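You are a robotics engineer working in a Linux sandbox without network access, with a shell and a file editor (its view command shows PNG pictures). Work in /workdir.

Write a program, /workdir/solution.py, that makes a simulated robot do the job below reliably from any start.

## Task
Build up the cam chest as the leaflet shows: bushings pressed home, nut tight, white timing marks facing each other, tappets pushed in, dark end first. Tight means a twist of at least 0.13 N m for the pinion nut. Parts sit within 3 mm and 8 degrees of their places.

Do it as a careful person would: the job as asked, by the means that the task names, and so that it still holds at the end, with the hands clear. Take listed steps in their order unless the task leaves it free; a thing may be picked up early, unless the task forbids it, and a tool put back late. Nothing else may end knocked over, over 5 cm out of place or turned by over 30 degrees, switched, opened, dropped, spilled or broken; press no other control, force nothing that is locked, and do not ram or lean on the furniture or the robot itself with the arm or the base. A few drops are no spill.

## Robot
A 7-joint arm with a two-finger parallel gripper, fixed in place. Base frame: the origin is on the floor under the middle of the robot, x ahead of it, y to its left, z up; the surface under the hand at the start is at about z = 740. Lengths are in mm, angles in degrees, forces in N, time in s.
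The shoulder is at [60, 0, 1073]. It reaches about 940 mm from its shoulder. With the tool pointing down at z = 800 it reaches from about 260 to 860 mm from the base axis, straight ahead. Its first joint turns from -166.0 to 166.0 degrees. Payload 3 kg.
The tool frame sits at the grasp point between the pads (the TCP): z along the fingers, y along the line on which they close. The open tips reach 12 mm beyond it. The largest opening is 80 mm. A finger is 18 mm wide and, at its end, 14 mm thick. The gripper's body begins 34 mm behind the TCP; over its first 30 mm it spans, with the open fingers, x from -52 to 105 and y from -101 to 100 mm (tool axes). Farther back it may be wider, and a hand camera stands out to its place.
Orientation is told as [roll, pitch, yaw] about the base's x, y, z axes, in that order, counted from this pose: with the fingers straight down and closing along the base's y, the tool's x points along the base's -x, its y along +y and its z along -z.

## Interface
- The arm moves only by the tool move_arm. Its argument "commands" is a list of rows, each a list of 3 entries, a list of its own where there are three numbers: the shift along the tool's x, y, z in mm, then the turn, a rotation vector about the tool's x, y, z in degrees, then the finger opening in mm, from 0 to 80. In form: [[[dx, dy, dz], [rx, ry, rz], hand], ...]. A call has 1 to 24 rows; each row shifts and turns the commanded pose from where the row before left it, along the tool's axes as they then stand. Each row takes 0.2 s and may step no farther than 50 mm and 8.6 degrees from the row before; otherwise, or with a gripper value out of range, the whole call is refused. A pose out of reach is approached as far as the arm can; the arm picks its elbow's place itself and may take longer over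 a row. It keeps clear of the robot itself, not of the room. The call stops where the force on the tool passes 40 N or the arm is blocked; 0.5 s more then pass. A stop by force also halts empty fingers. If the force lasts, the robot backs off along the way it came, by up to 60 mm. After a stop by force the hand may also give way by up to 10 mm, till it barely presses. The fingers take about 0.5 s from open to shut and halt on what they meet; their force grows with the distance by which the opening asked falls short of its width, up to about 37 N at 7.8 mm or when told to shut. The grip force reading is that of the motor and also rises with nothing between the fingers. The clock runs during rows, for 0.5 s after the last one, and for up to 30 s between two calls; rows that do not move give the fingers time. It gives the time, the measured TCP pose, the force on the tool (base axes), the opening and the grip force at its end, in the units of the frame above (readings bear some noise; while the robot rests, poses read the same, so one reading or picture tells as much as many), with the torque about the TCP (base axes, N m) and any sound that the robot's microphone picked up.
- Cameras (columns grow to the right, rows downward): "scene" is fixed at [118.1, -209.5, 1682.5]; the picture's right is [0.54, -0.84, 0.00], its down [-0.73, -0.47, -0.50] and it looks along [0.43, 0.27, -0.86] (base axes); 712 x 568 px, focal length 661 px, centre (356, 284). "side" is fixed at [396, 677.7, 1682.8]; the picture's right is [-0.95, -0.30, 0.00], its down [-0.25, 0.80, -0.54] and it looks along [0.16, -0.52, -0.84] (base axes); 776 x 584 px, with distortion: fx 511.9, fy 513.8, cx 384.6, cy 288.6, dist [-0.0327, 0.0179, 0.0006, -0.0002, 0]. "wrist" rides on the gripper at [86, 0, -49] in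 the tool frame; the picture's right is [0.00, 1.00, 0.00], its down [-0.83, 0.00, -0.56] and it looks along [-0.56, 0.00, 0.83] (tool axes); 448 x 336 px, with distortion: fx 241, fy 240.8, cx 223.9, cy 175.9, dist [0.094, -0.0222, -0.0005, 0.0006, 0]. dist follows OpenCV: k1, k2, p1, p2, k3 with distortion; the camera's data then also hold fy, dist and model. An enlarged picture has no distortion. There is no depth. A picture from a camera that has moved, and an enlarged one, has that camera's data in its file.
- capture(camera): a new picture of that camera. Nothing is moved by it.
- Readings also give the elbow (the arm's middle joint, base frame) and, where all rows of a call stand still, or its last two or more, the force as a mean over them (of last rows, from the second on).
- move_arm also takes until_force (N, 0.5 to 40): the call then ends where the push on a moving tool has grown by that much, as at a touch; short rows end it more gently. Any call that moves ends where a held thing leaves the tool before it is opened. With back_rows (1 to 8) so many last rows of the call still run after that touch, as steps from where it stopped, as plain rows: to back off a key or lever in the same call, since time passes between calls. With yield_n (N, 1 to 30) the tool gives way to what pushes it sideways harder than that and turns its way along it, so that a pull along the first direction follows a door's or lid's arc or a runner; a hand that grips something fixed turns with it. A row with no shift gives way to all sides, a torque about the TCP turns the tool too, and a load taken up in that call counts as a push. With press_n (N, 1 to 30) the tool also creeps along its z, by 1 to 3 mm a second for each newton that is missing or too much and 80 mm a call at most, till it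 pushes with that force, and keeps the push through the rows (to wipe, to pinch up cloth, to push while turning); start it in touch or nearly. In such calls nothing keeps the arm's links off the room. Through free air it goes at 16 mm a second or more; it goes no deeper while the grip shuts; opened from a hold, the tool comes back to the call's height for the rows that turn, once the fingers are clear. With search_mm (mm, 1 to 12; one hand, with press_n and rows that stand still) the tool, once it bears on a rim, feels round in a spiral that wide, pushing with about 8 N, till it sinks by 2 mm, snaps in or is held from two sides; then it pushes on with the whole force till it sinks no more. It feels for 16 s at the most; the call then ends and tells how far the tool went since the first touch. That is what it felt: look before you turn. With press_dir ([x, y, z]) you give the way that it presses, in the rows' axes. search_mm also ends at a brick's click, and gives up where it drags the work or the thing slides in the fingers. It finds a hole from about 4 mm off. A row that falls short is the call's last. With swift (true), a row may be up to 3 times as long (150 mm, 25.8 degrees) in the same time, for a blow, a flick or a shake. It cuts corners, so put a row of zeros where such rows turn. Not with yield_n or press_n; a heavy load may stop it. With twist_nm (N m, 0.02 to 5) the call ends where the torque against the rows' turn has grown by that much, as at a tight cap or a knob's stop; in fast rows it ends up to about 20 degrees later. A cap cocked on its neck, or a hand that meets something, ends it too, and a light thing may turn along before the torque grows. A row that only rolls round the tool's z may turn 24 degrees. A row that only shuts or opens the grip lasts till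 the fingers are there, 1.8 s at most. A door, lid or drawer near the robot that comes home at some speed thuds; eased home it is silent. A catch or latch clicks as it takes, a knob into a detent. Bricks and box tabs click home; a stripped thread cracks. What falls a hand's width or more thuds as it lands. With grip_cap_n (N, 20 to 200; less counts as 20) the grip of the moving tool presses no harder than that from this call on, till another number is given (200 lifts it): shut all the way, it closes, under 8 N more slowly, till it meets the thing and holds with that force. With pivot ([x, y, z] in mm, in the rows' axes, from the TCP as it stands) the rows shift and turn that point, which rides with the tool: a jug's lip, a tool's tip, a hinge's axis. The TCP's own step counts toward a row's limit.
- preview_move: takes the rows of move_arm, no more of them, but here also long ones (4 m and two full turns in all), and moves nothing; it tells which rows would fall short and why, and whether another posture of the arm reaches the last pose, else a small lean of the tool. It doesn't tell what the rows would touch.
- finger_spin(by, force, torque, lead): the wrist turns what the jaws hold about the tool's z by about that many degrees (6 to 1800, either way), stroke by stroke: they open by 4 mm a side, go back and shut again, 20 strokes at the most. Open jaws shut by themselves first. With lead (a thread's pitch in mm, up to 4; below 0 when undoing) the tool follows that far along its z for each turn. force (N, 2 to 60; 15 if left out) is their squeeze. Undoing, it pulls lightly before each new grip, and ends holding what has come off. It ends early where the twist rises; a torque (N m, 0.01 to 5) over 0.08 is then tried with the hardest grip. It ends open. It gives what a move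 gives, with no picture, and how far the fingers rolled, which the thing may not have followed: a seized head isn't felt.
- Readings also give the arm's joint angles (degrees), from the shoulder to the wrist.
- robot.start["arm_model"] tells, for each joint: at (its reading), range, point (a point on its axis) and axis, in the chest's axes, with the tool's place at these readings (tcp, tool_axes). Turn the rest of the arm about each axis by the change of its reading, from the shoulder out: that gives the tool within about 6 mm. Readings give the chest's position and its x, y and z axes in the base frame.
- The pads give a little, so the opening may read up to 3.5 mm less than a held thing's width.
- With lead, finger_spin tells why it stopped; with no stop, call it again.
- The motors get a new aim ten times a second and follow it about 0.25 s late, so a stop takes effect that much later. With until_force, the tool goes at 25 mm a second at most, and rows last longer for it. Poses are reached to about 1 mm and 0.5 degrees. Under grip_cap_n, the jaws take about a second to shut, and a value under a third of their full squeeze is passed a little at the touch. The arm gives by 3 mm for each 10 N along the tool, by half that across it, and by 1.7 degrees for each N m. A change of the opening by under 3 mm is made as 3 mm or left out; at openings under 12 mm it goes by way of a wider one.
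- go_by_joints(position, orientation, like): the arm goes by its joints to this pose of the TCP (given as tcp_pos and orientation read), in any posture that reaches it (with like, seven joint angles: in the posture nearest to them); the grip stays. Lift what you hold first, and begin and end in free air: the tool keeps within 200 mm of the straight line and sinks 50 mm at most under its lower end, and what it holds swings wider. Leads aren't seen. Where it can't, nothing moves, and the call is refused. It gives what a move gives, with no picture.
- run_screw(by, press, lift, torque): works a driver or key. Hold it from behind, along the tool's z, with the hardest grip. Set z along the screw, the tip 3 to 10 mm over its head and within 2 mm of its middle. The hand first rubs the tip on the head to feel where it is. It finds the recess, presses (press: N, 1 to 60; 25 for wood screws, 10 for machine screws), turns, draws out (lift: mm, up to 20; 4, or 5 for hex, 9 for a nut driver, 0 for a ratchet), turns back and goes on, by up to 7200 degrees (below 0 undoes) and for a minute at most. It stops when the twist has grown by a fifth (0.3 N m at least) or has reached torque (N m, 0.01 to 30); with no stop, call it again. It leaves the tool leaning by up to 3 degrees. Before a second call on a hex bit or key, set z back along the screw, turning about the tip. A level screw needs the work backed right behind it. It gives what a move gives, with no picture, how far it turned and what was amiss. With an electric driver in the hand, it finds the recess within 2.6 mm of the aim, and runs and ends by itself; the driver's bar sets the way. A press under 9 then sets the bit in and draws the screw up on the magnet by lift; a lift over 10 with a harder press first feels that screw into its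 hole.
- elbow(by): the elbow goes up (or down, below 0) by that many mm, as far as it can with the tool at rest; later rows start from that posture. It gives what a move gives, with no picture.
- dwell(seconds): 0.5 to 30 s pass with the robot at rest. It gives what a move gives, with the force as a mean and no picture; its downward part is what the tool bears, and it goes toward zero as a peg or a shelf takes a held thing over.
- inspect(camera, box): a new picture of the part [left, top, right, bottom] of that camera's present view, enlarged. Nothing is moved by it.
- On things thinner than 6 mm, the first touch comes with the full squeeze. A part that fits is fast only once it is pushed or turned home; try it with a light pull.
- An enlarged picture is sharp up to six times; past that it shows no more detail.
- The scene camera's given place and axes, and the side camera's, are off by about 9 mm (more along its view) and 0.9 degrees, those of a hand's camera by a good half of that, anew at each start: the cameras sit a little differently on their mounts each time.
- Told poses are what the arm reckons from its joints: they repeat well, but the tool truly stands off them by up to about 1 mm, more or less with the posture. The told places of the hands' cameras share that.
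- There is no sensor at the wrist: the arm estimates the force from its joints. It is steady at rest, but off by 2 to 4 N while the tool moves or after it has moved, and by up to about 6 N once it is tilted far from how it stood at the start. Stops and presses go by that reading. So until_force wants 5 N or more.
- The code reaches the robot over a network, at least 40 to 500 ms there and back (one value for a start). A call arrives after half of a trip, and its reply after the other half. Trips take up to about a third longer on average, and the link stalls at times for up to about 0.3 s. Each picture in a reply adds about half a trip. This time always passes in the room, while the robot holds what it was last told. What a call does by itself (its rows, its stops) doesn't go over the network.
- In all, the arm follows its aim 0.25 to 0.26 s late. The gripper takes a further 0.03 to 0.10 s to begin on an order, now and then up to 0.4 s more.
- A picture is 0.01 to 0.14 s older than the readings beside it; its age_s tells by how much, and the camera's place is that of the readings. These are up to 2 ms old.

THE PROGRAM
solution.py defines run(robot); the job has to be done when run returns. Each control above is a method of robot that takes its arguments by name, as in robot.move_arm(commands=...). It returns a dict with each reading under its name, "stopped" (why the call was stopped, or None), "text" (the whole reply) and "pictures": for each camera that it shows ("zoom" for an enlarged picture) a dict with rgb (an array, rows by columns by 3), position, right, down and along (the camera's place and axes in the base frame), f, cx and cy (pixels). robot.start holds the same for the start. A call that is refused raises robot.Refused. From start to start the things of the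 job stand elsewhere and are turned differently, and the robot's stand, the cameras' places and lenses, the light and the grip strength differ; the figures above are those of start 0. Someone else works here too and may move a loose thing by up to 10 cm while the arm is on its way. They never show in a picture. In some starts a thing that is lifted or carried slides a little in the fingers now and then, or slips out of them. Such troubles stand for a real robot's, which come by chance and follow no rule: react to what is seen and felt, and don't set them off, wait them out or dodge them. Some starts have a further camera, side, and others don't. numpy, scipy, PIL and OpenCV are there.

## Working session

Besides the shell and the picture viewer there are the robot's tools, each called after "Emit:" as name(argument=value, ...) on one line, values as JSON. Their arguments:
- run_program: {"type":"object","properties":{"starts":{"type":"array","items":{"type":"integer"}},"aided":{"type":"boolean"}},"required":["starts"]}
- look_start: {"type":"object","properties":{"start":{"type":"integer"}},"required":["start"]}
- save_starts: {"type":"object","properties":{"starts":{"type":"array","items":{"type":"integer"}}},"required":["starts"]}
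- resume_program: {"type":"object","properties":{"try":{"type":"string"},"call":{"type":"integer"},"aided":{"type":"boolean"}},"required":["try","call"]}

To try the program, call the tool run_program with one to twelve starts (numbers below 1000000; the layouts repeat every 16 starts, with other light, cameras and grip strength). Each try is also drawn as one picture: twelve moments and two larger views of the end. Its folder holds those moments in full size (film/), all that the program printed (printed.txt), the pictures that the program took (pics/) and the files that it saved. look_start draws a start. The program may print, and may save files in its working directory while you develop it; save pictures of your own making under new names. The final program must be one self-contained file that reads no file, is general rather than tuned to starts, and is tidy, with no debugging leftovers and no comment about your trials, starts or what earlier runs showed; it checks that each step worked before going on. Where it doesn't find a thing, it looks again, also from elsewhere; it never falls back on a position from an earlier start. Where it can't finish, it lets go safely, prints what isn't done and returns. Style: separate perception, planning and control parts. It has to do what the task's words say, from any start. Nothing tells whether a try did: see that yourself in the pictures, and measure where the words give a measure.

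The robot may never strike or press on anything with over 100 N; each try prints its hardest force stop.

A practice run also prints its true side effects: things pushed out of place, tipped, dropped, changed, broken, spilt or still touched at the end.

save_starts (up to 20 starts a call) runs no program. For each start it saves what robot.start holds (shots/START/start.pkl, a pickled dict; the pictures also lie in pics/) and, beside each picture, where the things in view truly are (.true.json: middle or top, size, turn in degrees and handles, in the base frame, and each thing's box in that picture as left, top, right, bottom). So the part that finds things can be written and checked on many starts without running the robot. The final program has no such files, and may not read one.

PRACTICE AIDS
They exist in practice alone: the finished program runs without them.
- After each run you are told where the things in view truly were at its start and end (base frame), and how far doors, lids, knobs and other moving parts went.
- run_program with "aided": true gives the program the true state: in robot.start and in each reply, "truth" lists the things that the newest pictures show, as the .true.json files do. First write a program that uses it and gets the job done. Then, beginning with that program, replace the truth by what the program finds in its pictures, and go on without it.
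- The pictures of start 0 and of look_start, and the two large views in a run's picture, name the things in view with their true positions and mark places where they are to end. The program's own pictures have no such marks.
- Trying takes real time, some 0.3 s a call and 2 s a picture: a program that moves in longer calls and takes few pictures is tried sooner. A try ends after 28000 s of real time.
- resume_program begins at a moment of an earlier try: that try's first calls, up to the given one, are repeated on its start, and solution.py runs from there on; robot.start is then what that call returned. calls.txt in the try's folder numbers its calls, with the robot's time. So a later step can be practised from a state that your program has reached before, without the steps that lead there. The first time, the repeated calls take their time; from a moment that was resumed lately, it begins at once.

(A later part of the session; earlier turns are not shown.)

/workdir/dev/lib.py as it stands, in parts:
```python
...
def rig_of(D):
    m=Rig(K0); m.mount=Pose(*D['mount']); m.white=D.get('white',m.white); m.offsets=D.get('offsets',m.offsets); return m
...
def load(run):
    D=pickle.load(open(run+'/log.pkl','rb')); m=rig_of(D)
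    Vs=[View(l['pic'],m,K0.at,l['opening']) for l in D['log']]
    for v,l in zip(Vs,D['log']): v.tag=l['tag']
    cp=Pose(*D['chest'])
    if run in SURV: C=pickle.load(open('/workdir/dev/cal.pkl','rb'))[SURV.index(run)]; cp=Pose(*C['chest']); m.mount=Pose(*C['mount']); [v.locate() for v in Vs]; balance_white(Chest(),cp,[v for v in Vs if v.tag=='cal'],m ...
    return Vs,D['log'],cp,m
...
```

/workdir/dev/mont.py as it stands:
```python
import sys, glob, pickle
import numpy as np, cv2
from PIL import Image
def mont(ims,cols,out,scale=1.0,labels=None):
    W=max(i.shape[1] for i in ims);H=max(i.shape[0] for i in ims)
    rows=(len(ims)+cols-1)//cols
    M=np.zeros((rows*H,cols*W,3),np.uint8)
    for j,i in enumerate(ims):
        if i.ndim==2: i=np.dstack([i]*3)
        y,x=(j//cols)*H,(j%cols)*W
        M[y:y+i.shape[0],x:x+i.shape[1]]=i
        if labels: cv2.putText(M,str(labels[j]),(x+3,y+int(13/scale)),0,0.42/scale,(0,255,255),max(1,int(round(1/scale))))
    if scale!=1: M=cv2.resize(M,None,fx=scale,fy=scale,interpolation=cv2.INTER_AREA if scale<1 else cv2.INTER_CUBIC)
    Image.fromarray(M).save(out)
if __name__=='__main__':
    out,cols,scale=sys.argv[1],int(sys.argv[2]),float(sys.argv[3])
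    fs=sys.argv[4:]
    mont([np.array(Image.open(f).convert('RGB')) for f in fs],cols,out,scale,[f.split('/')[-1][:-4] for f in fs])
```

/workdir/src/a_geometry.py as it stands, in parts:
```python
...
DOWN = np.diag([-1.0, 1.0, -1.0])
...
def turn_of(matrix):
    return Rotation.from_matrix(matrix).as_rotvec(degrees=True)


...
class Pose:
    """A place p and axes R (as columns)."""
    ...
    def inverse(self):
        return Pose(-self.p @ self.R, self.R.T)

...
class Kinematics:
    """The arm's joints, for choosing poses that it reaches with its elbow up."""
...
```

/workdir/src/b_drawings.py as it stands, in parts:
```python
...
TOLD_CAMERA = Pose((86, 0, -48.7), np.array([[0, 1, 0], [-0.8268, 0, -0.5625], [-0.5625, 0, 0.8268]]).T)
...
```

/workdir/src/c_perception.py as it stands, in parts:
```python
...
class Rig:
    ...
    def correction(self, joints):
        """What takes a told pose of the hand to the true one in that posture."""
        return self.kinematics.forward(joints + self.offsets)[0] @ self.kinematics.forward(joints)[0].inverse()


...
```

```bash
cd /workdir && grep -H "  cal" runs/021_*/out.txt | sed -E 's/ +/ /g; s/runs.021_//; s/.out.txt//' | awk 'NR%2==0' | cut -c1-200; sed -n '1,75p' runs/021_start93/out.txt | sed -E 's/ +/ /g' | grep -v "travel \|survey" | cut -c1-190
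```

```text
start77: cal [579.72 -29.97 739.91] yaw 0.02 sup 0.85 [ 4.96 0.49 -4.6 ] [0.1 0.4 0.38] [ 0. -0.02 -0.03 0.12 0.33 -0.03 -0. ]
start78: cal [579.66 70.06 739.65] yaw -0.04 sup 0.86 [ 2.13 -0.12 -3.6 ] [0.27 0.11 0.45] [-0. 0.05 0.03 -0.02 -0.04 0.03 -0.01]
start88: cal [580.21 -29.85 739.69] yaw -0.03 sup 0.85 [-0.9 4.65 4.1 ] [ 0.32 -0.3 0.25] [ 0. 0.13 -0.05 -0.02 -0. -0.08 -0. ]
start89: cal [ 580.04 -129.32 738.64] yaw 0.06 sup 0.83 [-2.84 -0.51 9.81] [-0.04 0.15 0.44] [-0. 0.07 0.07 0.06 -0.01 -0.08 -0. ]
start90: cal [579.84 -30.06 739.48] yaw 0.03 sup 0.86 [ 1.35 -2.64 -3.19] [ 0.14 0.18 -0.1 ] [ 0. 0.03 0.02 0.04 -0. -0.02 0. ]
start91: cal [580.07 19.18 740.39] yaw -0.09 sup 0.84 [ 3.59 2.89 -9.54] [-0.11 0.11 0.38] [ 0. -0. -0.04 -0.03 -0. 0.03 -0. ]
start92: cal [579.6 -79.4 739.88] yaw 0.07 sup 0.86 [1.28 5.83 3.12] [-0.17 0.27 -0.25] [-0. 0. 0.04 0.05 0.02 -0.01 -0. ]
start93: cal [579.97 -30.94 739.53] yaw -0.11 sup 0.84 [-0. 9.18 -6.8 ] [-0.09 -0.12 0.05] [-0. 0.01 0.01 0.02 -0.07 -0.06 0. ]
start94: cal [579.53 69.8 739.93] yaw -0.07 sup 0.82 [ 0.44 -1.83 3.44] [-0.04 -0.03 0.11] [ 0. 0.01 -0.03 0.02 -0.07 0. -0.01]
start95: cal [579.98 -31.06 739.25] yaw -0.08 sup 0.86 [ 1.8 -2.41 2.98] [0.21 0.19 1. ] [-0. 0.08 0.02 -0.04 0. 0.08 0. ]
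 cal [579.86 -31.42 739.51] yaw -0.39 sup 0.83 [ 0.31 9.39 -6.87] [-0.04 -0.18 0.2 ] [ 0. 0.01 -0.06 0.04 -0.02 -0.06 0. ]
 cal [579.97 -30.94 739.53] yaw -0.11 sup 0.84 [-0. 9.18 -6.8 ] [-0.09 -0.12 0.05] [-0. 0.01 0.01 0.02 -0.07 -0.06 0. ]
 stock [19] 56 r0 43s yell(191,274,36 t0 0.64) red (-140,115,36 t0 0.59) gree(-161,446,36 t0 0.58) bush(210,152,10 t0 0.62) bush(-163,200,10 t0 0.62) bush(18,474,10 t0 0.59) bush(-69,454,10 
STEP red bushing cpu 112
 plan bush(-163,200,10 t0 0.62) 1s lee6 ('bushing', 'picktilt 0', 'lean 0', 'bite 4.0', 'final')
 #98 96s pick/set_opening [416.8 169.61 939.47] e [ 0. -0.1 -0. ] F [0.2, -0.3, 0.4] op 32.3 0.0 
 refit bushing [75] d [ 0.15 -0.27 0.02] [0. 0. 0.] sup 0.77
 #100 98s pick [416.57 169.02 791.13] e [-0.1 -0.9 -0. ] F [0.3, 0.4, 0.9] op 32.3 0.0 
 refit bushing [76] d [ 0.94 -0.11 -0.02] [-0. -0. -0.] sup 0.04
red bushing: the bushing isn't where it was
 #102 99s back_out [416.57 169.02 791.33] e [-0. -0.6 0.2] F [0.3, 0.4, 0.8] op 32.3 0.0 
 #103 100s back_out/set_opening [416.57 169.02 790.93] e [-0. -0.5 -0.3] F [-0.1, 0.1, 1.3] op 38.4 0.1 
 #104 101s back_out [416.89 169.81 814.92] e [ 0.3 0.4 -0.2] F [-0.1, -0.5, -1.1] op 38.4 0.0 
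 #105 103s back_out/rise [416.6 169.21 939.47] e [-0.1 -0.3 -0.1] F [-0.2, -0.1, 1.1] op 38.4 0.0 
 #106 104s search/look_round/set_opening [416.8 169.31 939.27] e [ 0.1 -0.1 -0.2] F [-0.2, -0.1, 1.3] op 79.8 0.0 
 stock [77] 3 r0 1s bush(-127,155,10 t0 0.61) | doubt
 plan bush(-69,454,10 t0 0.57) 2s lee6 ('bushing', 'picktilt 0', 'lean 0', 'bite 4.0', 'final')
 #114 121s pick/set_opening [511.8 423.64 939.62] e [ 0.2 -0.3 0.1] F [0.4, -0.7, 1.1] op 33.0 0.1 
 refit bushing [80] d [-0.22 0.02 -0. ] [ 0. 0. -0.] sup 0.76
 #116 123s pick [511.6 424.06 791.35] e [0.1 0.1 0.2] F [0.2, -0.1, 2.2] op 33.0 0.1 
 refit bushing [81] d [-0.52 0.31 -0. ] [0. 0. 0.] sup 0.64
 refit bushing [80, 81] d [-0.16 0.04 -0. ] [ 0. 0. -0.] sup 0.75
 #118 126s pick/feel [7] [511.89 423.87 763.35] e [ 0.5 -0.1 0.2] F [-1.0, 0.2, 2.5] op 33.0 0.0 
 #119 127s pick/set_opening [511.89 423.77 763.25] e [ 0.4 -0.2 0.1] F [-1.1, 0.1, 2.6] op 24.2 29.4 
 #120 128s pick [511.8 423.56 785.05] e [ 0.2 -0.3 -0.2] F [-0.2, -0.4, -0.1] op 24.2 30.6 
 #121 129s slide_in/offer/carry [511.63 423.45 834.74] e [-0. -0.4 0.2] F [-0.4, 0.3, 0.3] op 24.2 30.0 
 inhand bushing 82 at [-2.2 0.1 6.8] d [-2.8 0.1 -1.3] [-0.1 -0.5 -0. ] sup 0.39 | free [-2.8 0.1 -1.3] [-0.1 -0.5 -0. ] 0.63 14
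 #123 131s slide_in/offer/carry [511.73 423.55 834.54] e [ 0.1 -0.2 -0. ] F [-0.4, 0.3, 0.5] op 24.2 30.4 
 inhand bushing 83 at [-2.2 0.2 6.7] d [-0. 0.1 -0.1] [-0. 0.7 0. ] sup 0.64 | free [ 0.3 0.1 -0.3] [ 0. 0.8 -0. ] 0.63 14
 #126 138s slide_in/offer/carry [603.06 46.22 831.37] e [ 0.2 -0.5 -0.1] F [0.4, 0.7, 1.1] op 24.2 29.9 
 inhand bushing 84 at [-2.3 0.3 6.8] d [-0. 0.1 0.1] [-0. -0.1 -0. ] sup 0.59 | free [-0.2 0.1 0.2] [ 0. -0.1 -0. ] 0.60 14
 #128 140s slide_in/offer/feel [10] [603.45 46.24 806.07] e [ 0.4 -0.5 -0.4] F [-0.1, 0.0, 0.4] op 24.2 29.7 
 #129 142s slide_in/ease_in/feel [7] [603.05 46.24 803.27] e [ 0. -0.5 10.4] F [-0.1, 0.9, 1.9] op 24.2 30.1 stopped in row 5=the force on the tool change 
 #130 143s slide_in/ease_in [603.35 46.34 805.77] e [ 0.3 -0.4 0.5] F [-0.1, 1.0, 0.3] op 24.2 29.9 
 #131 145s slide_in/ease_in/feel [7] [603.25 46.14 803.07] e [ 0.2 -0.6 10.2] F [-0.3, 0.4, 1.6] op 24.2 30.4 stopped in row 6=the force on the tool change 
 #132 146s slide_in/ease_in [603.15 46.84 805.17] e [0. 0. 0.1] F [-1.2, -0.3, 0.1] op 24.2 29.8 
 #133 147s slide_in/ease_in/feel [7] [603.15 46.74 803.07] e [ 0. -0.1 10.2] F [-0.9, 0.0, 1.5] op 24.2 30.2 stopped in row 6=the force on the tool change 
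 #134 148s slide_in/ease_in [602.95 46.43 805.17] e [ 0.1 -0.2 0.1] F [0.2, 0.2, 0.1] op 24.2 29.8 
 #135 150s slide_in/ease_in/feel [7] [602.75 46.54 802.77] e [-0.1 -0. 9.9] F [0.2, 0.3, 1.3] op 24.2 29.7 stopped in row 4=the force on the tool change 
 #136 151s slide_in/ease_in [602.15 47.24 804.87] e [-0.1 0.3 0.1] F [0.6, 0.6, 0.5] op 24.2 29.8 
 #137 152s slide_in/ease_in/feel [7] [602.35 47.04 802.87] e [ 0.1 0.1 10. ] F [-0.1, 0.8, 1.6] op 24.2 30.0 stopped in row 5=the force on the tool change 
 #138 154s slide_in/ease_in [603.65 45.54 804.47] e [-0.1 -0.9 -0.4] F [-0.1, 0.8, -0.5] op 24.2 29.9 
 #139 155s slide_in/ease_in/feel [7] [603.55 45.84 802.67] e [-0.2 -0.6 9.8] F [-0.7, 0.5, 1.9] op 24.2 29.8 stopped in row 5=the force on the tool change 
 #140 156s slide_in/ease_in [603.15 46.04 805.17] e [0.4 0. 0.5] F [0.2, 1.3, -0.3] op 24.2 29.8 
 #141 158s slide_in/ease_in/feel [7] [603.15 46.04 802.78] e [0.4 0. 9.9] F [0.5, 1.1, 0.2] op 24.2 29.9 stopped in row 5=the force on the tool change 
 #142 159s slide_in/ease_in [603.35 47.54 804.77] e [ 0.1 0.1 -0. ] F [-0.7, 0.4, -0.1] op 24.2 30.0 
 #143 161s slide_in/ease_in/feel [7] [603.35 47.64 802.67] e [0.1 0.3 9.8] F [-0.9, 1.1, 1.3] op 24.2 30.0 stopped in row 5=the force on the tool change 
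 #144 162s slide_in/ease_in [603.45 46.65 804.67] e [ 0.2 -0.3 0. ] F [1.1, 0.2, -0.2] op 24.2 29.5 
```

```bash
cd /workdir && grep -n "inhand\|plan \|^STEP\|^[a-z]" runs/021_start93/out.txt | sed -E 's/ +/ /g; s/\[ /[/g' | cut -c1-135 | head -90
```

```text
25:STEP red bushing cpu 112
26: plan bush(-163,200,10 t0 0.62) 1s lee6 ('bushing', 'picktilt 0', 'lean 0', 'bite 4.0', 'final')
32:red bushing: the bushing isn't where it was
42: plan bush(-69,454,10 t0 0.57) 2s lee6 ('bushing', 'picktilt 0', 'lean 0', 'bite 4.0', 'final')
53: inhand bushing 82 at [-2.2 0.1 6.8] d [-2.8 0.1 -1.3] [-0.1 -0.5 -0. ] sup 0.39 | free [-2.8 0.1 -1.3] [-0.1 -0.5 -0. ] 0.63 14
55: inhand bushing 83 at [-2.2 0.2 6.7] d [-0. 0.1 -0.1] [-0. 0.7 0. ] sup 0.64 | free [0.3 0.1 -0.3] [0. 0.8 -0. ] 0.63 14
58: inhand bushing 84 at [-2.3 0.3 6.8] d [-0. 0.1 0.1] [-0. -0.1 -0. ] sup 0.59 | free [-0.2 0.1 0.2] [0. -0.1 -0. ] 0.60 14
91: inhand bushing 85 at [-2.3 0.3 5.6] d [-0.1 0. -1.2] [0. 1.6 -0. ] sup 0.66 | free [0.2 0. -1.4] [0.1 1.8 -0. ] 0.67 14
94: inhand bushing 86 at [-2.3 0.3 5.7] d [-0. 0. 0.] [0. 0.1 0. ] sup 0.66 | free [-0.3 0. 0.2] [-0. -0.1 0. ] 0.66 14
97: inhand bushing 87 at [-2.4 0.4 5.7] d [-0. 0. 0.1] [-0. 0. 0.] sup 0.65 | free [-0.2 0. 0.2] [-0. -0. 0.] 0.65 14
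130: inhand bushing 88 at [-2.5 0.4 4.6] d [-0.1 0. -1.1] [0. 1. -0.] sup 0.71 | free [-0.2 0. -1.1] [0.1 1.5 -0. ] 0.71 14
133: inhand bushing 89 at [-2.5 0.4 4.6] d [-0. 0. -0.] [0. 0.1 -0. ] sup 0.67 | free [-0.4 0. 0.3] [0. -0.1 -0. ] 0.68 14
136: inhand bushing 90 at [-2.5 0.4 4.6] d [-0. 0. 0.] [0. 0.1 -0. ] sup 0.66 | free [-0.4 0. 0.3] [0. -0. -0.] 0.66 14
169: inhand bushing 91 at [-2.6 0.4 3.6] d [-0.1 0. -1. ] [0. 0.9 -0. ] sup 0.71 | free [-0.6 0. -0.7] [0. 0.7 -0. ] 0.71 14
171:red bushing: the bushing doesn't go in
175: inhand bushing 92 at [-2.7 0.4 3.7] d [-0. 0. 0.] [0. 0.3 -0. ] sup 0.66 | free [-0.5 0. 0.4] [0. 0.1 -0. ] 0.66 14
178: inhand bushing 93 at [-2.7 0.4 3.7] d [-0. -0. 0.] [0. 0.1 -0. ] sup 0.81 | free [-0.5 -0. 0.4] [0. -0.1 -0. ] 0.82 14
189: plan bush(-167,308,10 t0 0.71) 2s lee6 ('bushing', 'picktilt 0', 'lean 0', 'bite 4.0', 'final')
200: inhand bushing 99 at [-2.7 0.1 6.1] d [-2. 0.1 -2. ] [0.1 0.1 -0. ] sup 0.43 | free [-2. 0.1 -2. ] [0.1 0.1 -0. ] 0.62 14
202: inhand bushing 100 at [-2.7 0.2 6.1] d [-0. 0.1 0. ] [0. 0. 0.] sup 0.66 | free [-0.4 0.1 0.3] [-0. -0.1 0. ] 0.65 14
205: inhand bushing 101 at [-2.8 0.3 6.2] d [-0.1 0.1 0.1] [-0. -0. -0.] sup 0.64 | free [-0.5 0.1 0.4] [-0. -0.2 -0. ] 0.64 14
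238: inhand bushing 102 at [-3. 0.3 5.1] d [-0.3 0. -1.1] [0. 4.8 -0. ] sup 0.67 | free [-1. 0. -0.5] [0. 4.8 -0. ] 0.69 14
241: inhand bushing 103 at [-3.1 0.4 5.1] d [-0. 0. 0.] [-0. 0.2 0. ] sup 0.74 | free [-0.1 0. 0. ] [0. 0.3 0. ] 0.74 14
244: inhand bushing 104 at [-3.1 0.4 5.2] d [-0. 0. 0.] [-0. 0.1 0. ] sup 0.72 | free [-0.5 0. 0.4] [-0. -0.1 0. ] 0.72 14
277: inhand bushing 105 at [-3.6 0.4 3.6] d [-0.5 0. -1.5] [0.1 5.7 -0.3] sup 0.68 | free [-1. 0. -1.2] [0.1 5.8 -0.3] 0.69 14
279:red bushing: the bushing sits badly in the fingers
283: inhand bushing 106 at [-3.6 0.4 3.7] d [-0. 0. 0.1] [0.1 0.4 -0.2] sup 0.70 | free [-0.7 0. 0.6] [0.1 0.2 -0.2] 0.72 14
286: inhand bushing 107 at [-3.1 0.4 6.4] d [0.5 0. 2.7] [-0. 1.1 0. ] sup 0.75 | free [-0.2 0. 3.2] [-0. 1. 0.] 0.76 14
288: inhand bushing 108 at [-3.1 0.4 6.4] d [-0. -0. 0.] [-0. -0.2 0. ] sup 0.74 | free [-0.4 -0. 0.3] [-0. -0.3 0. ] 0.74 14
291: inhand bushing 109 at [-3.2 0.4 6.4] d [-0. -0. 0.] [-0. 0.1 0. ] sup 0.72 | free [-0.5 -0. 0.4] [-0. -0. 0.] 0.73 14
302: plan bush(-168,307,10 t0 0.69) 1s lee6 ('bushing', 'picktilt 0', 'lean 0', 'bite 4.0', 'final')
313: inhand bushing 115 at [-2.3 0.1 6.4] d [-2.4 0.1 -1.5] [0. 0.3 -0. ] sup 0.37 | free [-2.4 0.1 -1.5] [0. 0.3 -0. ] 0.60 14
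315: inhand bushing 116 at [-2.3 0.2 6.4] d [-0. 0.1 0. ] [-0. 0. 0.] sup 0.63 | free [-0.4 0.1 0.4] [-0.1 -0.2 0. ] 0.64 14
318: inhand bushing 117 at [-2.3 0.3 6.4] d [-0. 0.1 0. ] [0. -0. -0.] sup 0.62 | free [-0.4 0.1 0.3] [0. -0.2 -0. ] 0.62 14
351: inhand bushing 118 at [-2.6 0.4 5.3] d [-0.3 0.1 -1.1] [-0. 5.2 0. ] sup 0.67 | free [-0.7 0.1 -0.9] [-0. 5.6 0.1] 0.68 14
354: inhand bushing 119 at [-2.7 0.4 5.3] d [-0. 0. -0.] [0. 0.4 -0. ] sup 0.73 | free [-0.6 0. 0.4] [0. 0.1 -0. ] 0.73 14
357: inhand bushing 120 at [-2.7 0.4 5.3] d [-0. 0. 0.] [0. 0.2 -0. ] sup 0.72 | free [-0.5 0. 0.4] [0. -0.1 -0. ] 0.72 14
390: inhand bushing 121 at [-2.9 0.4 4.5] d [-0.2 0. -0.8] [-0. 1.6 0. ] sup 0.71 | free [-0.8 0. -0.3] [-0. 1.3 0. ] 0.71 14
392:red bushing: the bushing sits badly in the fingers
396: inhand bushing 122 at [-2.9 0.4 4.5] d [-0. 0. 0.] [-0. 0.3 0. ] sup 0.73 | free [-0.5 0. 0.4] [-0. 0.1 0. ] 0.73 14
399: inhand bushing 123 at [-3. 0.4 4.6] d [-0.1 -0. 0. ] [0. -0.1 -0. ] sup 0.77 | free [-0.6 -0. 0.4] [0. -0.2 -0. ] 0.78 14
410: plan bush(-168,308,10 t0 0.68) 2s lee6 ('bushing', 'picktilt 0', 'lean 0', 'bite 4.0', 'final')
421: inhand bushing 129 at [-2.1 0.1 6.4] d [-2.3 0.1 -1.8] [0. 0.3 -0. ] sup 0.39 | free [-2.3 0.1 -1.8] [0. 0.3 -0. ] 0.59 14
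423: inhand bushing 130 at [-2.1 0.2 6.4] d [-0. 0.1 -0. ] [0. -0. 0.] sup 0.63 | free [-0.4 0.1 0.3] [-0. -0.1 0. ] 0.64 14
425:red bushing: the arm was stopped: the held thing left the tool; the commanded pose is now the measured one
435: plan bush(-143,290,10 t0 0.70) 1s lee6 ('bushing', 'picktilt 0', 'lean 0', 'bite 4.0', 'final')
446: inhand bushing 136 at [-2. 0.1 6.8] d [-2.1 0.1 -2. ] [0.1 0.5 -0. ] sup 0.41 | free [-2.1 0.1 -2. ] [0.1 0.5 -0. ] 0.60 14
448: inhand bushing 137 at [-2. 0.2 6.8] d [-0. 0.1 0. ] [0. -0. 0.] sup 0.63 | free [-0.4 0.1 0.3] [-0. -0.1 0. ] 0.64 14
451: inhand bushing 138 at [-2. 0.3 6.8] d [-0. 0.1 0. ] [-0. -0.1 -0. ] sup 0.58 | free [-0.7 0.1 0.6] [-0. -1.4 -0. ] 0.59 14
484: inhand bushing 139 at [-2.1 0.3 5.9] d [-0.1 0.1 -0.9] [-0. 1.6 0. ] sup 0.68 | free [-0.4 0.1 -0.7] [-0. 2. 0.] 0.69 14
487: inhand bushing 140 at [-2.2 0.4 6. ] d [-0.1 0. 0.1] [-0. 0. 0.] sup 0.66 | free [-0.5 0. 0.4] [-0. -0. 0.] 0.67 14
490: inhand bushing 141 at [-2.3 0.4 6. ] d [-0.1 0. 0. ] [-0. 0.2 0. ] sup 0.63 | free [-0.5 0. 0.4] [0. 0. -0.] 0.64 14
523: inhand bushing 142 at [-2.4 0.4 4.9] d [-0.2 0. -1. ] [-0. 1.9 0. ] sup 0.69 | free [-0.6 0. -0.8] [-0. 2.2 0. ] 0.70 14
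526: inhand bushing 143 at [-2.5 0.4 5. ] d [-0.1 0. 0.1] [0. 0.1 -0. ] sup 0.70 | free [-0.6 0. 0.4] [0. -0.1 -0. ] 0.71 14
529: inhand bushing 144 at [-2.5 0.4 5. ] d [-0. 0. 0.] [0. 0.3 -0. ] sup 0.69 | free [-0.6 0. 0.4] [0. 0.1 -0. ] 0.70 14
562: inhand bushing 145 at [-2.7 0.4 4. ] d [-0.2 0. -1. ] [-0. 1.7 0. ] sup 0.70 | free [-0.7 0. -0.6] [-0. 1.4 0. ] 0.70 14
564:red bushing: the bushing doesn't go in
568: inhand bushing 146 at [-2.7 0.5 4. ] d [-0. 0. 0.] [-0. 0.6 0. ] sup 0.75 | free [-0.5 0. 0.4] [-0. 0.5 0. ] 0.76 14
571: inhand bushing 147 at [-2.8 0.4 4.1] d [-0.1 -0. 0. ] [0. -0. -0.] sup 0.79 | free [-0.6 -0. 0.5] [0. -0.2 -0. ] 0.81 14
582: plan bush(-168,309,10 t0 0.69) 1s lee6 ('bushing', 'picktilt 0', 'lean 0', 'bite 4.0', 'final')
593: inhand bushing 153 at [-2.3 0.1 6.3] d [-2.5 0.1 -1.6] [0.1 0.4 -0. ] sup 0.38 | free [-2.5 0.1 -1.6] [0.1 0.4 -0. ] 0.61 14
595: inhand bushing 154 at [-2.3 0.2 6.3] d [-0. 0.1 0. ] [0. 0. 0.] sup 0.64 | free [-0.4 0.1 0.3] [-0. -0.1 0. ] 0.66 14
598: inhand bushing 155 at [-2.4 0.3 6.3] d [-0. 0.1 0.1] [0. -0.1 -0. ] sup 0.59 | free [-0.6 0.1 0.5] [0. -0.3 0. ] 0.61 14
623: inhand bushing 156 at [-2.4 0.3 5.5] d [-0. 0. -0.8] [0. -0.4 0. ] sup 0.68 | free [-1.6 0.1 0.3] [0. -2.2 0. ] 0.69 14
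631:STEP yellow bushing cpu 150
632: plan bush(18,474,10 t0 0.59) 1s lee6 ('bushing', 'picktilt 0', 'lean 0', 'bite 4.0', 'final')
643: inhand bushing 160 at [-2.9 0.1 6.5] d [-2.6 0.1 -1.5] [0. 0.3 -0. ] sup 0.41 | free [-2.6 0.1 -1.5] [0. 0.3 -0. ] 0.62 14
645: inhand bushing 161 at [-3. 0.2 6.4] d [-0. 0.1 -0. ] [0. 0. 0.] sup 0.68 | free [-0.5 0.1 0.4] [-0. -0.2 0. ] 0.70 14
648: inhand bushing 162 at [-3. 0.3 6.5] d [-0. 0.1 0. ] [-0. -0.1 0. ] sup 0.72 | free [-0.4 0.1 0.3] [-0. -0.3 -0. ] 0.73 14
681: inhand bushing 163 at [-3. 0.3 7.1] d [-0.1 0.1 0.7] [-0.1 0.2 0. ] sup 0.58 | free [-0.6 0.1 1.1] [-0. 0.2 0. ] 0.60 14
684: inhand bushing 164 at [-3.1 0.4 7.1] d [-0.1 0. -0. ] [0. 0.3 -0. ] sup 0.67 | free [-0.7 0. 0.5] [-0. 0.1 0. ] 0.69 14
687: inhand bushing 165 at [-3.2 0.4 7.1] d [-0.1 0. -0. ] [0. 0.1 -0. ] sup 0.71 | free [-0.8 0. 0.5] [0. -0.2 0. ] 0.74 14
720: inhand bushing 166 at [-3.3 0.4 6. ] d [-0.1 0. -1.1] [-0. 1. 0.] sup 0.58 | free [-1. 0. -0.4] [-0. 0.6 0. ] 0.61 14
723: inhand bushing 167 at [-3.3 0.4 6. ] d [-0.1 0. -0. ] [0. 0.2 -0. ] sup 0.69 | free [-0.9 0. 0.6] [0. -0.1 -0. ] 0.71 14
726: inhand bushing 168 at [-3.4 0.4 6.1] d [-0.1 0. 0.1] [0. -0. -0.] sup 0.73 | free [-0.9 0. 0.7] [0. -0.4 -0. ] 0.77 14
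751: inhand bushing 169 at [-3.5 0.5 5.3] d [-0.1 0. -0.8] [0. 0.5 -0. ] sup 0.65 | free [-1.6 0. 0.3] [0. -0.6 0. ] 0.68 14
759:STEP green bushing cpu 156
760: plan bush(-127,155,10 t0 0.61) 7s lee6 ('bushing', 'picktilt 20', 'lean 20', 'bite 9.0', ('stage', array([-170., 310., 0.]), 0))
770: inhand bushing 173 at [-1.7 0.1 0.7] d [-1.8 0.1 -2.1] [0.1 -0.7 0. ] sup 0.34 | free [-1.8 0.1 -2.1] [0.1 -0.7 0. ] 0.55 14
772: inhand bushing 174 at [-1.9 0.2 0.9] d [-0.2 0.1 0.2] [-0. -0.2 -0. ] sup 0.61 | free [-1. 0.1 0.7] [-0.1 -0. -0. ] 0.63 14
775: inhand bushing 175 at [-2. 0.2 1. ] d [-0.1 0.1 0.1] [-0. 0. -0.] sup 0.62 | free [-0.5 0.1 0.3] [-0. 0.1 -0. ] 0.63 14
785: plan bush(-168,307,10 t0 0.70) 1s lee6 ('bushing', 'picktilt 0', 'lean 0', 'bite 4.0', 'final')
796: inhand bushing 181 at [-2.7 0.1 6.1] d [-2.7 0.1 -1.9] [0. 0.2 -0. ] sup 0.32 | free [-2.7 0.1 -1.9] [0. 0.2 -0. ] 0.57 14
798: inhand bushing 182 at [-2.7 0.2 6.1] d [-0. 0.1 0. ] [-0. 0. 0.] sup 0.64 | free [-0.5 0.1 0.4] [-0. -0.1 0. ] 0.64 14
801: inhand bushing 183 at [-2.8 0.3 6.2] d [-0. 0. 0.] [0. 0. 0.] sup 0.79 | free [-0.5 0. 0.4] [-0. -0.2 0. ] 0.81 14
812: inhand bushing 184 at [-2.8 0.3 4.8] d [-0. -0. -1.4] [-0. -2.1 -0. ] sup 0.67 | free [-1.2 0. -0.3] [-0. -6.9 -0. ] 0.70 14
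820:STEP blue bushing cpu 168
821: plan bush(210,152,10 t0 0.62) 5s lee6 ('bushing', 'picktilt 10', 'lean -10', 'bite 9.0', ('stage', array([-170., 310., 0.]), 0))
832: inhand bushing 188 at [-2.6 0.1 1.3] d [-2. 0.1 -1.5] [-0. 0.2 0. ] sup 0.48 | free [-2. 0.1 -1.5] [-0. 0.2 0. ] 0.60 14
834: inhand bushing 189 at [-2.6 0.2 1.3] d [-0. 0.1 0. ] [-0.1 0. 0. ] sup 0.63 | free [-0.1 0.1 0.1] [-0. 0. 0.] 0.62 14
```

```bash
cd /workdir && cat > dev/a.py <<'EOF'
from lib import *
for R in sorted(glob.glob('/workdir/runs/021_*')):
    D=pickle.load(open(R+'/log.pkl','rb')); m=rig_of(D)
    out=[]
    for l in D['log'][75::30]:
        T=m.correction(l['q']).inverse()@Pose(l['p'],l['R']); c=T.inverse()@Pose(*l['told'])
        out.append(np.r_[c.p,turn_of(TOLD_CAMERA.R.T@c.R)])
    j=json.load(open(R+'/pics/000_wrist.json'))
    print(R[-7:],np.mean(out,0),np.std(out,0).max().round(2),{k:j[k] for k in j if k in('f','fy','cx','cy','dist')})
EOF
cd dev && OMP_NUM_THREADS=1 timeout 500 python3 a.py | cut -c1-220; cd ..; for r in runs/021_*; do echo $r $(grep "inhand bushing" $r/out.txt | head -1 | sed -E 's/ +/ /g' | cut -c1-140); done
```

```text
start77 [ 85.96   0.05 -48.6    0.04  -0.04  -0.  ] 0.17 {'f': 241.0, 'cx': 223.9, 'cy': 175.9, 'fy': 240.8, 'dist': [0.094, -0.0222, -0.0005, 0.0006, 0]}
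start78 [ 86.     0.15 -48.59  -0.02   0.01  -0.01] 0.2 {'f': 241.0, 'cx': 223.9, 'cy': 175.9, 'fy': 240.8, 'dist': [0.094, -0.0222, -0.0005, 0.0006, 0]}
start88 [ 85.93  -0.06 -48.71   0.02  -0.05   0.02] 0.27 {'f': 241.0, 'cx': 223.9, 'cy': 175.9, 'fy': 240.8, 'dist': [0.094, -0.0222, -0.0005, 0.0006, 0]}
start89 [ 86.1   -0.04 -48.72   0.01  -0.04  -0.02] 0.26 {'f': 241.0, 'cx': 223.9, 'cy': 175.9, 'fy': 240.8, 'dist': [0.094, -0.0222, -0.0005, 0.0006, 0]}
start90 [ 86.    -0.04 -49.07  -0.01   0.    -0.05] 0.39 {'f': 241.0, 'cx': 223.9, 'cy': 175.9, 'fy': 240.8, 'dist': [0.094, -0.0222, -0.0005, 0.0006, 0]}
start91 [ 86.17   0.05 -48.68  -0.01  -0.05   0.03] 0.46 {'f': 241.0, 'cx': 223.9, 'cy': 175.9, 'fy': 240.8, 'dist': [0.094, -0.0222, -0.0005, 0.0006, 0]}
start92 [ 86.04  -0.12 -48.66   0.04   0.06  -0.03] 0.38 {'f': 241.0, 'cx': 223.9, 'cy': 175.9, 'fy': 240.8, 'dist': [0.094, -0.0222, -0.0005, 0.0006, 0]}
start93 [ 88.55   0.03 -46.85   0.04  -0.1    0.12] 0.25 {'f': 241.0, 'cx': 223.9, 'cy': 175.9, 'fy': 240.8, 'dist': [0.094, -0.0222, -0.0005, 0.0006, 0]}
start94 [ 85.93  -0.03 -48.45  -0.05   0.05  -0.04] 0.28 {'f': 241.0, 'cx': 223.9, 'cy': 175.9, 'fy': 240.8, 'dist': [0.094, -0.0222, -0.0005, 0.0006, 0]}
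start95 [ 86.01  -0.14 -48.44  -0.01   0.02  -0.04] 0.38 {'f': 241.0, 'cx': 223.9, 'cy': 175.9, 'fy': 240.8, 'dist': [0.094, -0.0222, -0.0005, 0.0006, 0]}
runs/021_start77 inhand bushing 82 at [-0.9 -0.1 7.8] d [-0. -0.1 -0.4] [ 0.1 0.3 -0. ] sup 0.65 | free [-0.2 -0.1 -0.3] [ 0.1 0.3 -0. ] 0.65 14
runs/021_start78 inhand bushing 77 at [0.2 0. 8.7] d [-0. 0. 0.2] [-0. 0.4 0. ] sup 0.68 | free [-0.2 0. 0.3] [-0. 0.4 0. ] 0.68 14
runs/021_start88 inhand bushing 77 at [-0. 0. 7.9] d [-0. 0. -0.2] [-0. 0.4 0. ] sup 0.69 | free [-0.5 0. 0.1] [-0. 0.1 0. ] 0.70 14
runs/021_start89 inhand bushing 77 at [0.1 0. 8.3] d [-0. 0. 0.1] [-0. 0.3 0. ] sup 0.73 | free [-0.4 0. 0.3] [-0. 0.2 0. ] 0.74 14
runs/021_start90 inhand bushing 77 at [-0.1 -0. 8.6] d [-0. -0. -0.] [ 0. 0.3 -0. ] sup 0.68 | free [-0.4 -0. 0.2] [ 0. 0.1 -0. ] 0.69 14
runs/021_start91 inhand bushing 77 at [0.1 0. 7.6] d [-0.1 0. -0.4] [-0. 0.4 0. ] sup 0.70 | free [-0.7 0. 0.1] [-0.1 0.1 0. ] 0.71 14
runs/021_start92 inhand bushing 82 at [ 0.2 -0. 7.7] d [-0. -0. -0.2] [-0. 0.3 0. ] sup 0.71 | free [-0.4 -0. 0. ] [-0. 0.2 0. ] 0.72 14
runs/021_start93 inhand bushing 82 at [-2.2 0.1 6.8] d [-2.8 0.1 -1.3] [-0.1 -0.5 -0. ] sup 0.39 | free [-2.8 0.1 -1.3] [-0.1 -0.5 -0. ] 0.63 14
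runs/021_start94 inhand bushing 80 at [-0.2 0. 7.4] d [-0.1 0. -0.1] [ 0. 0.8 -0. ] sup 0.68 | free [-0.8 0. 0.3] [ 0. 0.6 -0. ] 0.70 14
runs/021_start95 inhand bushing 77 at [-0.4 -0. 7.6] d [-0. -0. -0.] [-0. 0.4 0. ] sup 0.70 | free [-0.6 -0. 0.3] [ 0. 0.2 -0. ] 0.71 14
```

```bash
cd /workdir && cat > dev/a.py <<'EOF'
from lib import *
R='/workdir/runs/021_start93'
D=pickle.load(open(R+'/log.pkl','rb')); m=rig_of(D)
for i in list(range(0,20,3))+list(range(20,330,25)):
    l=D['log'][i]
    T=m.correction(l['q']).inverse()@Pose(l['p'],l['R']); c=T.inverse()@Pose(*l['told'])
    print(i,np.r_[c.p,turn_of(TOLD_CAMERA.R.T@c.R)])
print(open(R+'/pics/000_wrist.json').read()[:600]); print(open(R+'/pics/002_zoom.json').read()[:600]); print(open(R+'/calls.txt').read()[:400])
EOF
cd dev && OMP_NUM_THREADS=1 timeout 500 python3 a.py | tr -s ' \n' | cut -c1-400; grep -n "TOLD_CAMERA" ../src/*.py *.py | cut -c1-170 | grep -v "^t[0-9]\|^a.py" | head -30; ls ../shots
```

```text
0 [ 88.07 0.11 -46.58 -0.02 -0.22 0.05]
3 [ 88.08 -0.26 -46.76 -0.01 -0.12 0.11]
6 [ 88.29 -0.28 -46.57 -0.09 -0.03 -0.03]
9 [ 88.36 0.42 -46.93 0.01 -0.24 0.1 ]
12 [ 88.24 -0.14 -46.88 0.11 -0.04 0.07]
15 [ 88.68 -0.54 -46.85 0.07 0.01 0.23]
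18 [ 89.17 0.16 -47.03 0.01 0.05 0.04]
20 [ 88.7 -1.11 -47.16 0.05 0.08 0.06]
45 [ 88.42 1.54 -47.51 -0.06 -0.4 -0.01]
70 [ 88.54 -1.01 -46.93 0.08 0.07 0.06]
95 [ 88.55 -0.16 -46.95 0.1 -0.09 0.08]
120 [ 88.59 -0.38 -46.97 0.04 -0.07 0.18]
145 [ 88.67 -0.01 -47. 0.12 -0.11 0.1 ]
170 [ 89. -0.19 -47.01 0.07 -0.07 0.19]
195 [ 88.5 0.04 -47.05 0.1 -0.08 0.17]
220 [ 88.56 0.44 -47.35 -0.04 -0.22 0.04]
245 [ 88.23 -0.03 -46.7 0.1 -0.1 0.1 ]
270 [ 88.69 0.05 -46.75 -0.08 -0.1 0.15]
295 [ 88.35 -0.12 -47. 0.05 -0.14 0.12]
320 [ 88.38 -0.17 -46.85 0.07 -0.08 0.12]
{"position": [289.3, 131.0, 1103.7], "right": [0.0036, 1.0, -0.0005], "down": [0.8281, -0.0027, 0.5606], "along": [0.5606, -0.0025, -0.8281], "f": 241.0, "cx": 223.9, "cy": 175.9, "fy": 240.8, "dist": [0.094, -0.0222, -0.0005, 0.0006, 0], "model": "radial", "age_s": 0.049}
{"position": [456.0, -37.3, 1118.8], "right": [0.0919, 0.9958, -0.002], "down": [0.9218, -0.0844, 0.3782], "along": [0.3764, -0.0366, -0.9257], "f": 247.6, "cx": 224.1, "cy": 173.5, "age_s": 0.041}
1 2.8 s go_by_joints
2 2.9 s inspect
3 4.6 s go_by_joints
4 4.7 s inspect
5 5.0 s inspect
6 5.1 s inspect
7 8.0 s go_by_joints
8 8.1 s inspect
9 8.3 s inspect
10 8.5 s inspect
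11 11.3 s go_by_joints
12 11.5 s inspect
13 11.7 s inspect
14 11.8 s inspect
15 15.0 s go_by_joints
16 15.1 s inspect
17 15.3 s inspect
18 15.5 s inspect
19 18.1 s go_by_joints
20 18.2 s inspect
21 18.4 s inspect
22 18.6 s i
../src/b_drawings.py:336:TOLD_CAMERA = Pose((86, 0, -48.7), np.array([[0, 1, 0], [-0.8268, 0, -0.5625], [-0.5625, 0, 0.8268]]).T)
../src/b_drawings.py:340:             Box((-15, -13, -33), (15, 13, -4), TOLD_CAMERA)]
../src/c_perception.py:49:        self.tool = self.rig.correction(self.joints) @ self.told @ TOLD_CAMERA.inverse()
../src/c_perception.py:50:        self.camera = self.tool @ TOLD_CAMERA @ self.rig.mount
../src/d_planning.py:133:    return Pose(eye - R @ TOLD_CAMERA.p, R)
../src/d_planning.py:138:    return pose.shifted(-distance * pose.R @ TOLD_CAMERA.axis)
../src/d_planning.py:193:                    if not any(solid.hides(place[None], station @ TOLD_CAMERA.p)[0] for solid in screens)]
../src/d_planning.py:197:            return min([45] + [angle_between(pose.R @ TOLD_CAMERA.axis, sight) for sight in sights])
../src/d_planning.py:202:            sights.append(station.R @ TOLD_CAMERA.axis)
../src/e_control.py:104:        local = (self.pose @ TOLD_CAMERA @ self.rig.mount).local(point)
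ctl0.py:33:        l=(s.pose@TOLD_CAMERA@s.mount.error).local(P); x=l[:2]/l[2]; r2=x@x; u,v=vec(223.9,175.9)+241*x*(1+.094*r2-.0222*r2*r2)
ctl0.py:36:        R=yawed(yaw)@turn(pitch*EY)@DOWN; return s.at(P-dist*(R@TOLD_CAMERA.axis),R)
ctl0.py:38:        ok=s.jump(Pose(eye-R@TOLD_CAMERA.p,R))
e.py:22:sub(C,'''        self.tool = self.told @ TOLD_CAMERA.inverse()
e.py:28:        self.tool = self.rig.correction(self.joints) @ self.told @ TOLD_CAMERA.inverse()
e.py:29:        self.camera = self.tool @ TOLD_CAMERA @ self.rig.mount
0
1
10
1000
11
12
13
14
15
16
17
18
19
2
20
3
32
4
48
5
6
7
8
9
```

Emit:
save_starts(starts=[93,100,101,102,103,104,105,106,107,108,109,110,111,112,113,114,115,116,117,118])

```text
shots/93: start.pkl, pics/000_scene.true.json, pics/000_wrist.true.json, pics/000_side.true.json
shots/100: start.pkl, pics/000_scene.true.json, pics/000_wrist.true.json, pics/000_side.true.json
shots/101: start.pkl, pics/000_scene.true.json, pics/000_wrist.true.json, pics/000_side.true.json
shots/102: start.pkl, pics/000_scene.true.json, pics/000_wrist.true.json, pics/000_side.true.json
shots/103: start.pkl, pics/000_scene.true.json, pics/000_wrist.true.json, pics/000_side.true.json
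shots/104: start.pkl, pics/000_scene.true.json, pics/000_wrist.true.json, pics/000_side.true.json
shots/105: start.pkl, pics/000_scene.true.json, pics/000_wrist.true.json, pics/000_side.true.json
shots/106: start.pkl, pics/000_scene.true.json, pics/000_wrist.true.json, pics/000_side.true.json
shots/107: start.pkl, pics/000_scene.true.json, pics/000_wrist.true.json, pics/000_side.true.json
shots/108: start.pkl, pics/000_scene.true.json, pics/000_wrist.true.json, pics/000_side.true.json
shots/109: start.pkl, pics/000_scene.true.json, pics/000_wrist.true.json, pics/000_side.true.json
shots/110: start.pkl, pics/000_scene.true.json, pics/000_wrist.true.json, pics/000_side.true.json
shots/111: start.pkl, pics/000_scene.true.json, pics/000_wrist.true.json, pics/000_side.true.json
shots/112: start.pkl, pics/000_scene.true.json, pics/000_wrist.true.json, pics/000_side.true.json
shots/113: start.pkl, pics/000_scene.true.json, pics/000_wrist.true.json, pics/000_side.true.json
shots/114: start.pkl, pics/000_scene.true.json, pics/000_wrist.true.json, pics/000_side.true.json
shots/115: start.pkl, pics/000_scene.true.json, pics/000_wrist.true.json, pics/000_side.true.json
shots/116: start.pkl, pics/000_scene.true.json, pics/000_wrist.true.json, pics/000_side.true.json
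shots/117: start.pkl, pics/000_scene.true.json, pics/000_wrist.true.json, pics/000_side.true.json
shots/118: start.pkl, pics/000_scene.true.json, pics/000_wrist.true.json, pics/000_side.true.json
```

```bash
cd /workdir && cat > dev/a.py <<'EOF'
from lib import *
rows=[]
for d in sorted(os.listdir('/workdir/shots'),key=int):
    try: s=pickle.load(open(f'/workdir/shots/{d}/start.pkl','rb'))
    except Exception: continue
    T=Pose(s['tcp_pos'],Rotation.from_euler('xyz',s['orientation'],degrees=True).as_matrix()@DOWN); p=s['pictures']['wrist']
    c=T.inverse()@Pose(p['position'],np.array([p['right'],p['down'],p['along']]).T)
    K=Kinematics(s); 
    print(d,np.r_[c.p-TOLD_CAMERA.p,turn_of(TOLD_CAMERA.R.T@c.R)].round(1),p['f'],p['cx'],p['rgb'].shape[1],end=' | ')
EOF
cd dev && OMP_NUM_THREADS=1 timeout 500 python3 a.py | tr -s ' \n' | sed 's/\[ /[/g; s/241.0 223.9 448//g'
```

```text
0 [-0.1 -0.1 -0.1 0.1 0. 0. ]  | 1 [-0.1 -0.2 -0. -0. 0.1 -0.1]  | 2 [0.2 -0.1 -0.1 -0. -0. 0.1]  | 3 [-0.1 -0. -0.2 0. 0. -0.1]  | 4 [-0.1 0. 0.4 0. 0. -0.1]  | 5 [-0.3 0.3 0.1 -0. -0. 0. ]  | 6 [0.2 0.2 -0.1 0.1 0.1 0. ]  | 7 [-0.1 0. 0.2 -0. -0. 0. ]  | 8 [-0.1 0. -0.1 0.1 -0. -0. ]  | 9 [0.4 0.3 0.1 -0.1 0. 0.1]  | 10 [0. -0.4 -0.1 -0. 0.1 -0.1]  | 11 [-0.2 -0.2 -0.2 0. 0.1 -0. ]  | 12 [-0.1 -0.1 -0.1 0.1 -0. -0. ]  | 13 [0.4 -0.4 0.1 0.1 0. 0. ]  | 14 [-0.1 0.1 -0.1 0. 0.1 0. ]  | 15 [-0. -0.2 0.2 0.1 0. -0. ]  | 16 [-0.1 0.1 -0.1 -0. 0. -0. ]  | 17 [0.2 0.3 0.4 -0.1 -0. -0.1]  | 18 [0.1 0.2 -0. -0. -0.1 -0. ]  | 19 [0.2 0.2 -0. -0.1 0.1 -0. ]  | 20 [0.1 -0.1 -0.1 0. 0.1 0. ]  | 32 [-0.1 -0.3 -0.1 -0. 0.1 0.1]  | 48 [-0.3 0.1 -0.1 0. -0. 0. ]  | 93 [2.4 0.2 1.9 0. -0.1 0.1]  | 100 [-0.1 0.1 0.2 -0.1 -0.2 0. ]  | 101 [-0. 0.3 0.1 -0. 0. -0. ]  | 102 [-0.5 0.2 -0.1 0.1 -0. -0.1]  | 103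 [0. 0. 0.1 0. 0. -0. ]  | 104 [0. -0.2 -0. 0.1 0. 0.1]  | 105 [0.1 -0.4 0.2 0.1 0. 0. ]  | 106 [-0.7 -0.1 1.5 0. -0.1 -0. ]  | 107 [-0.3 -0.4 0.1 -0.1 -0. -0.1]  | 108 [-0.2 -0.2 0.3 0.1 0. -0.1]  | 109 [-0.2 0.1 0.2 0.1 0. 0.1]  | 110 [-0.2 -0. 0.4 0. -0.1 0. ]  | 111 [0.1 0.2 0.2 0. -0.1 -0. ]  | 112 [-0.1 0.4 0.2 0. 0. -0.1]  | 113 [-0.6 -0.1 -0.2 0.1 -0. -0.1]  | 114 [0. 0.6 0.3 0. -0. 0. ]  | 115 [0.4 0. 0.2 0. 0. -0. ]  | 116 [0.3 -0.3 -0. -0.1 -0.1 0.1]  | 117 [-0.2 0.1 0.3 -0. -0. -0. ]  | 118 [0.1 -0.3 0.1 0.1 0. 0. ]  | 1000 [0.1 0.3 -0.2 0.1 -0.1 -0. ]  | 
```

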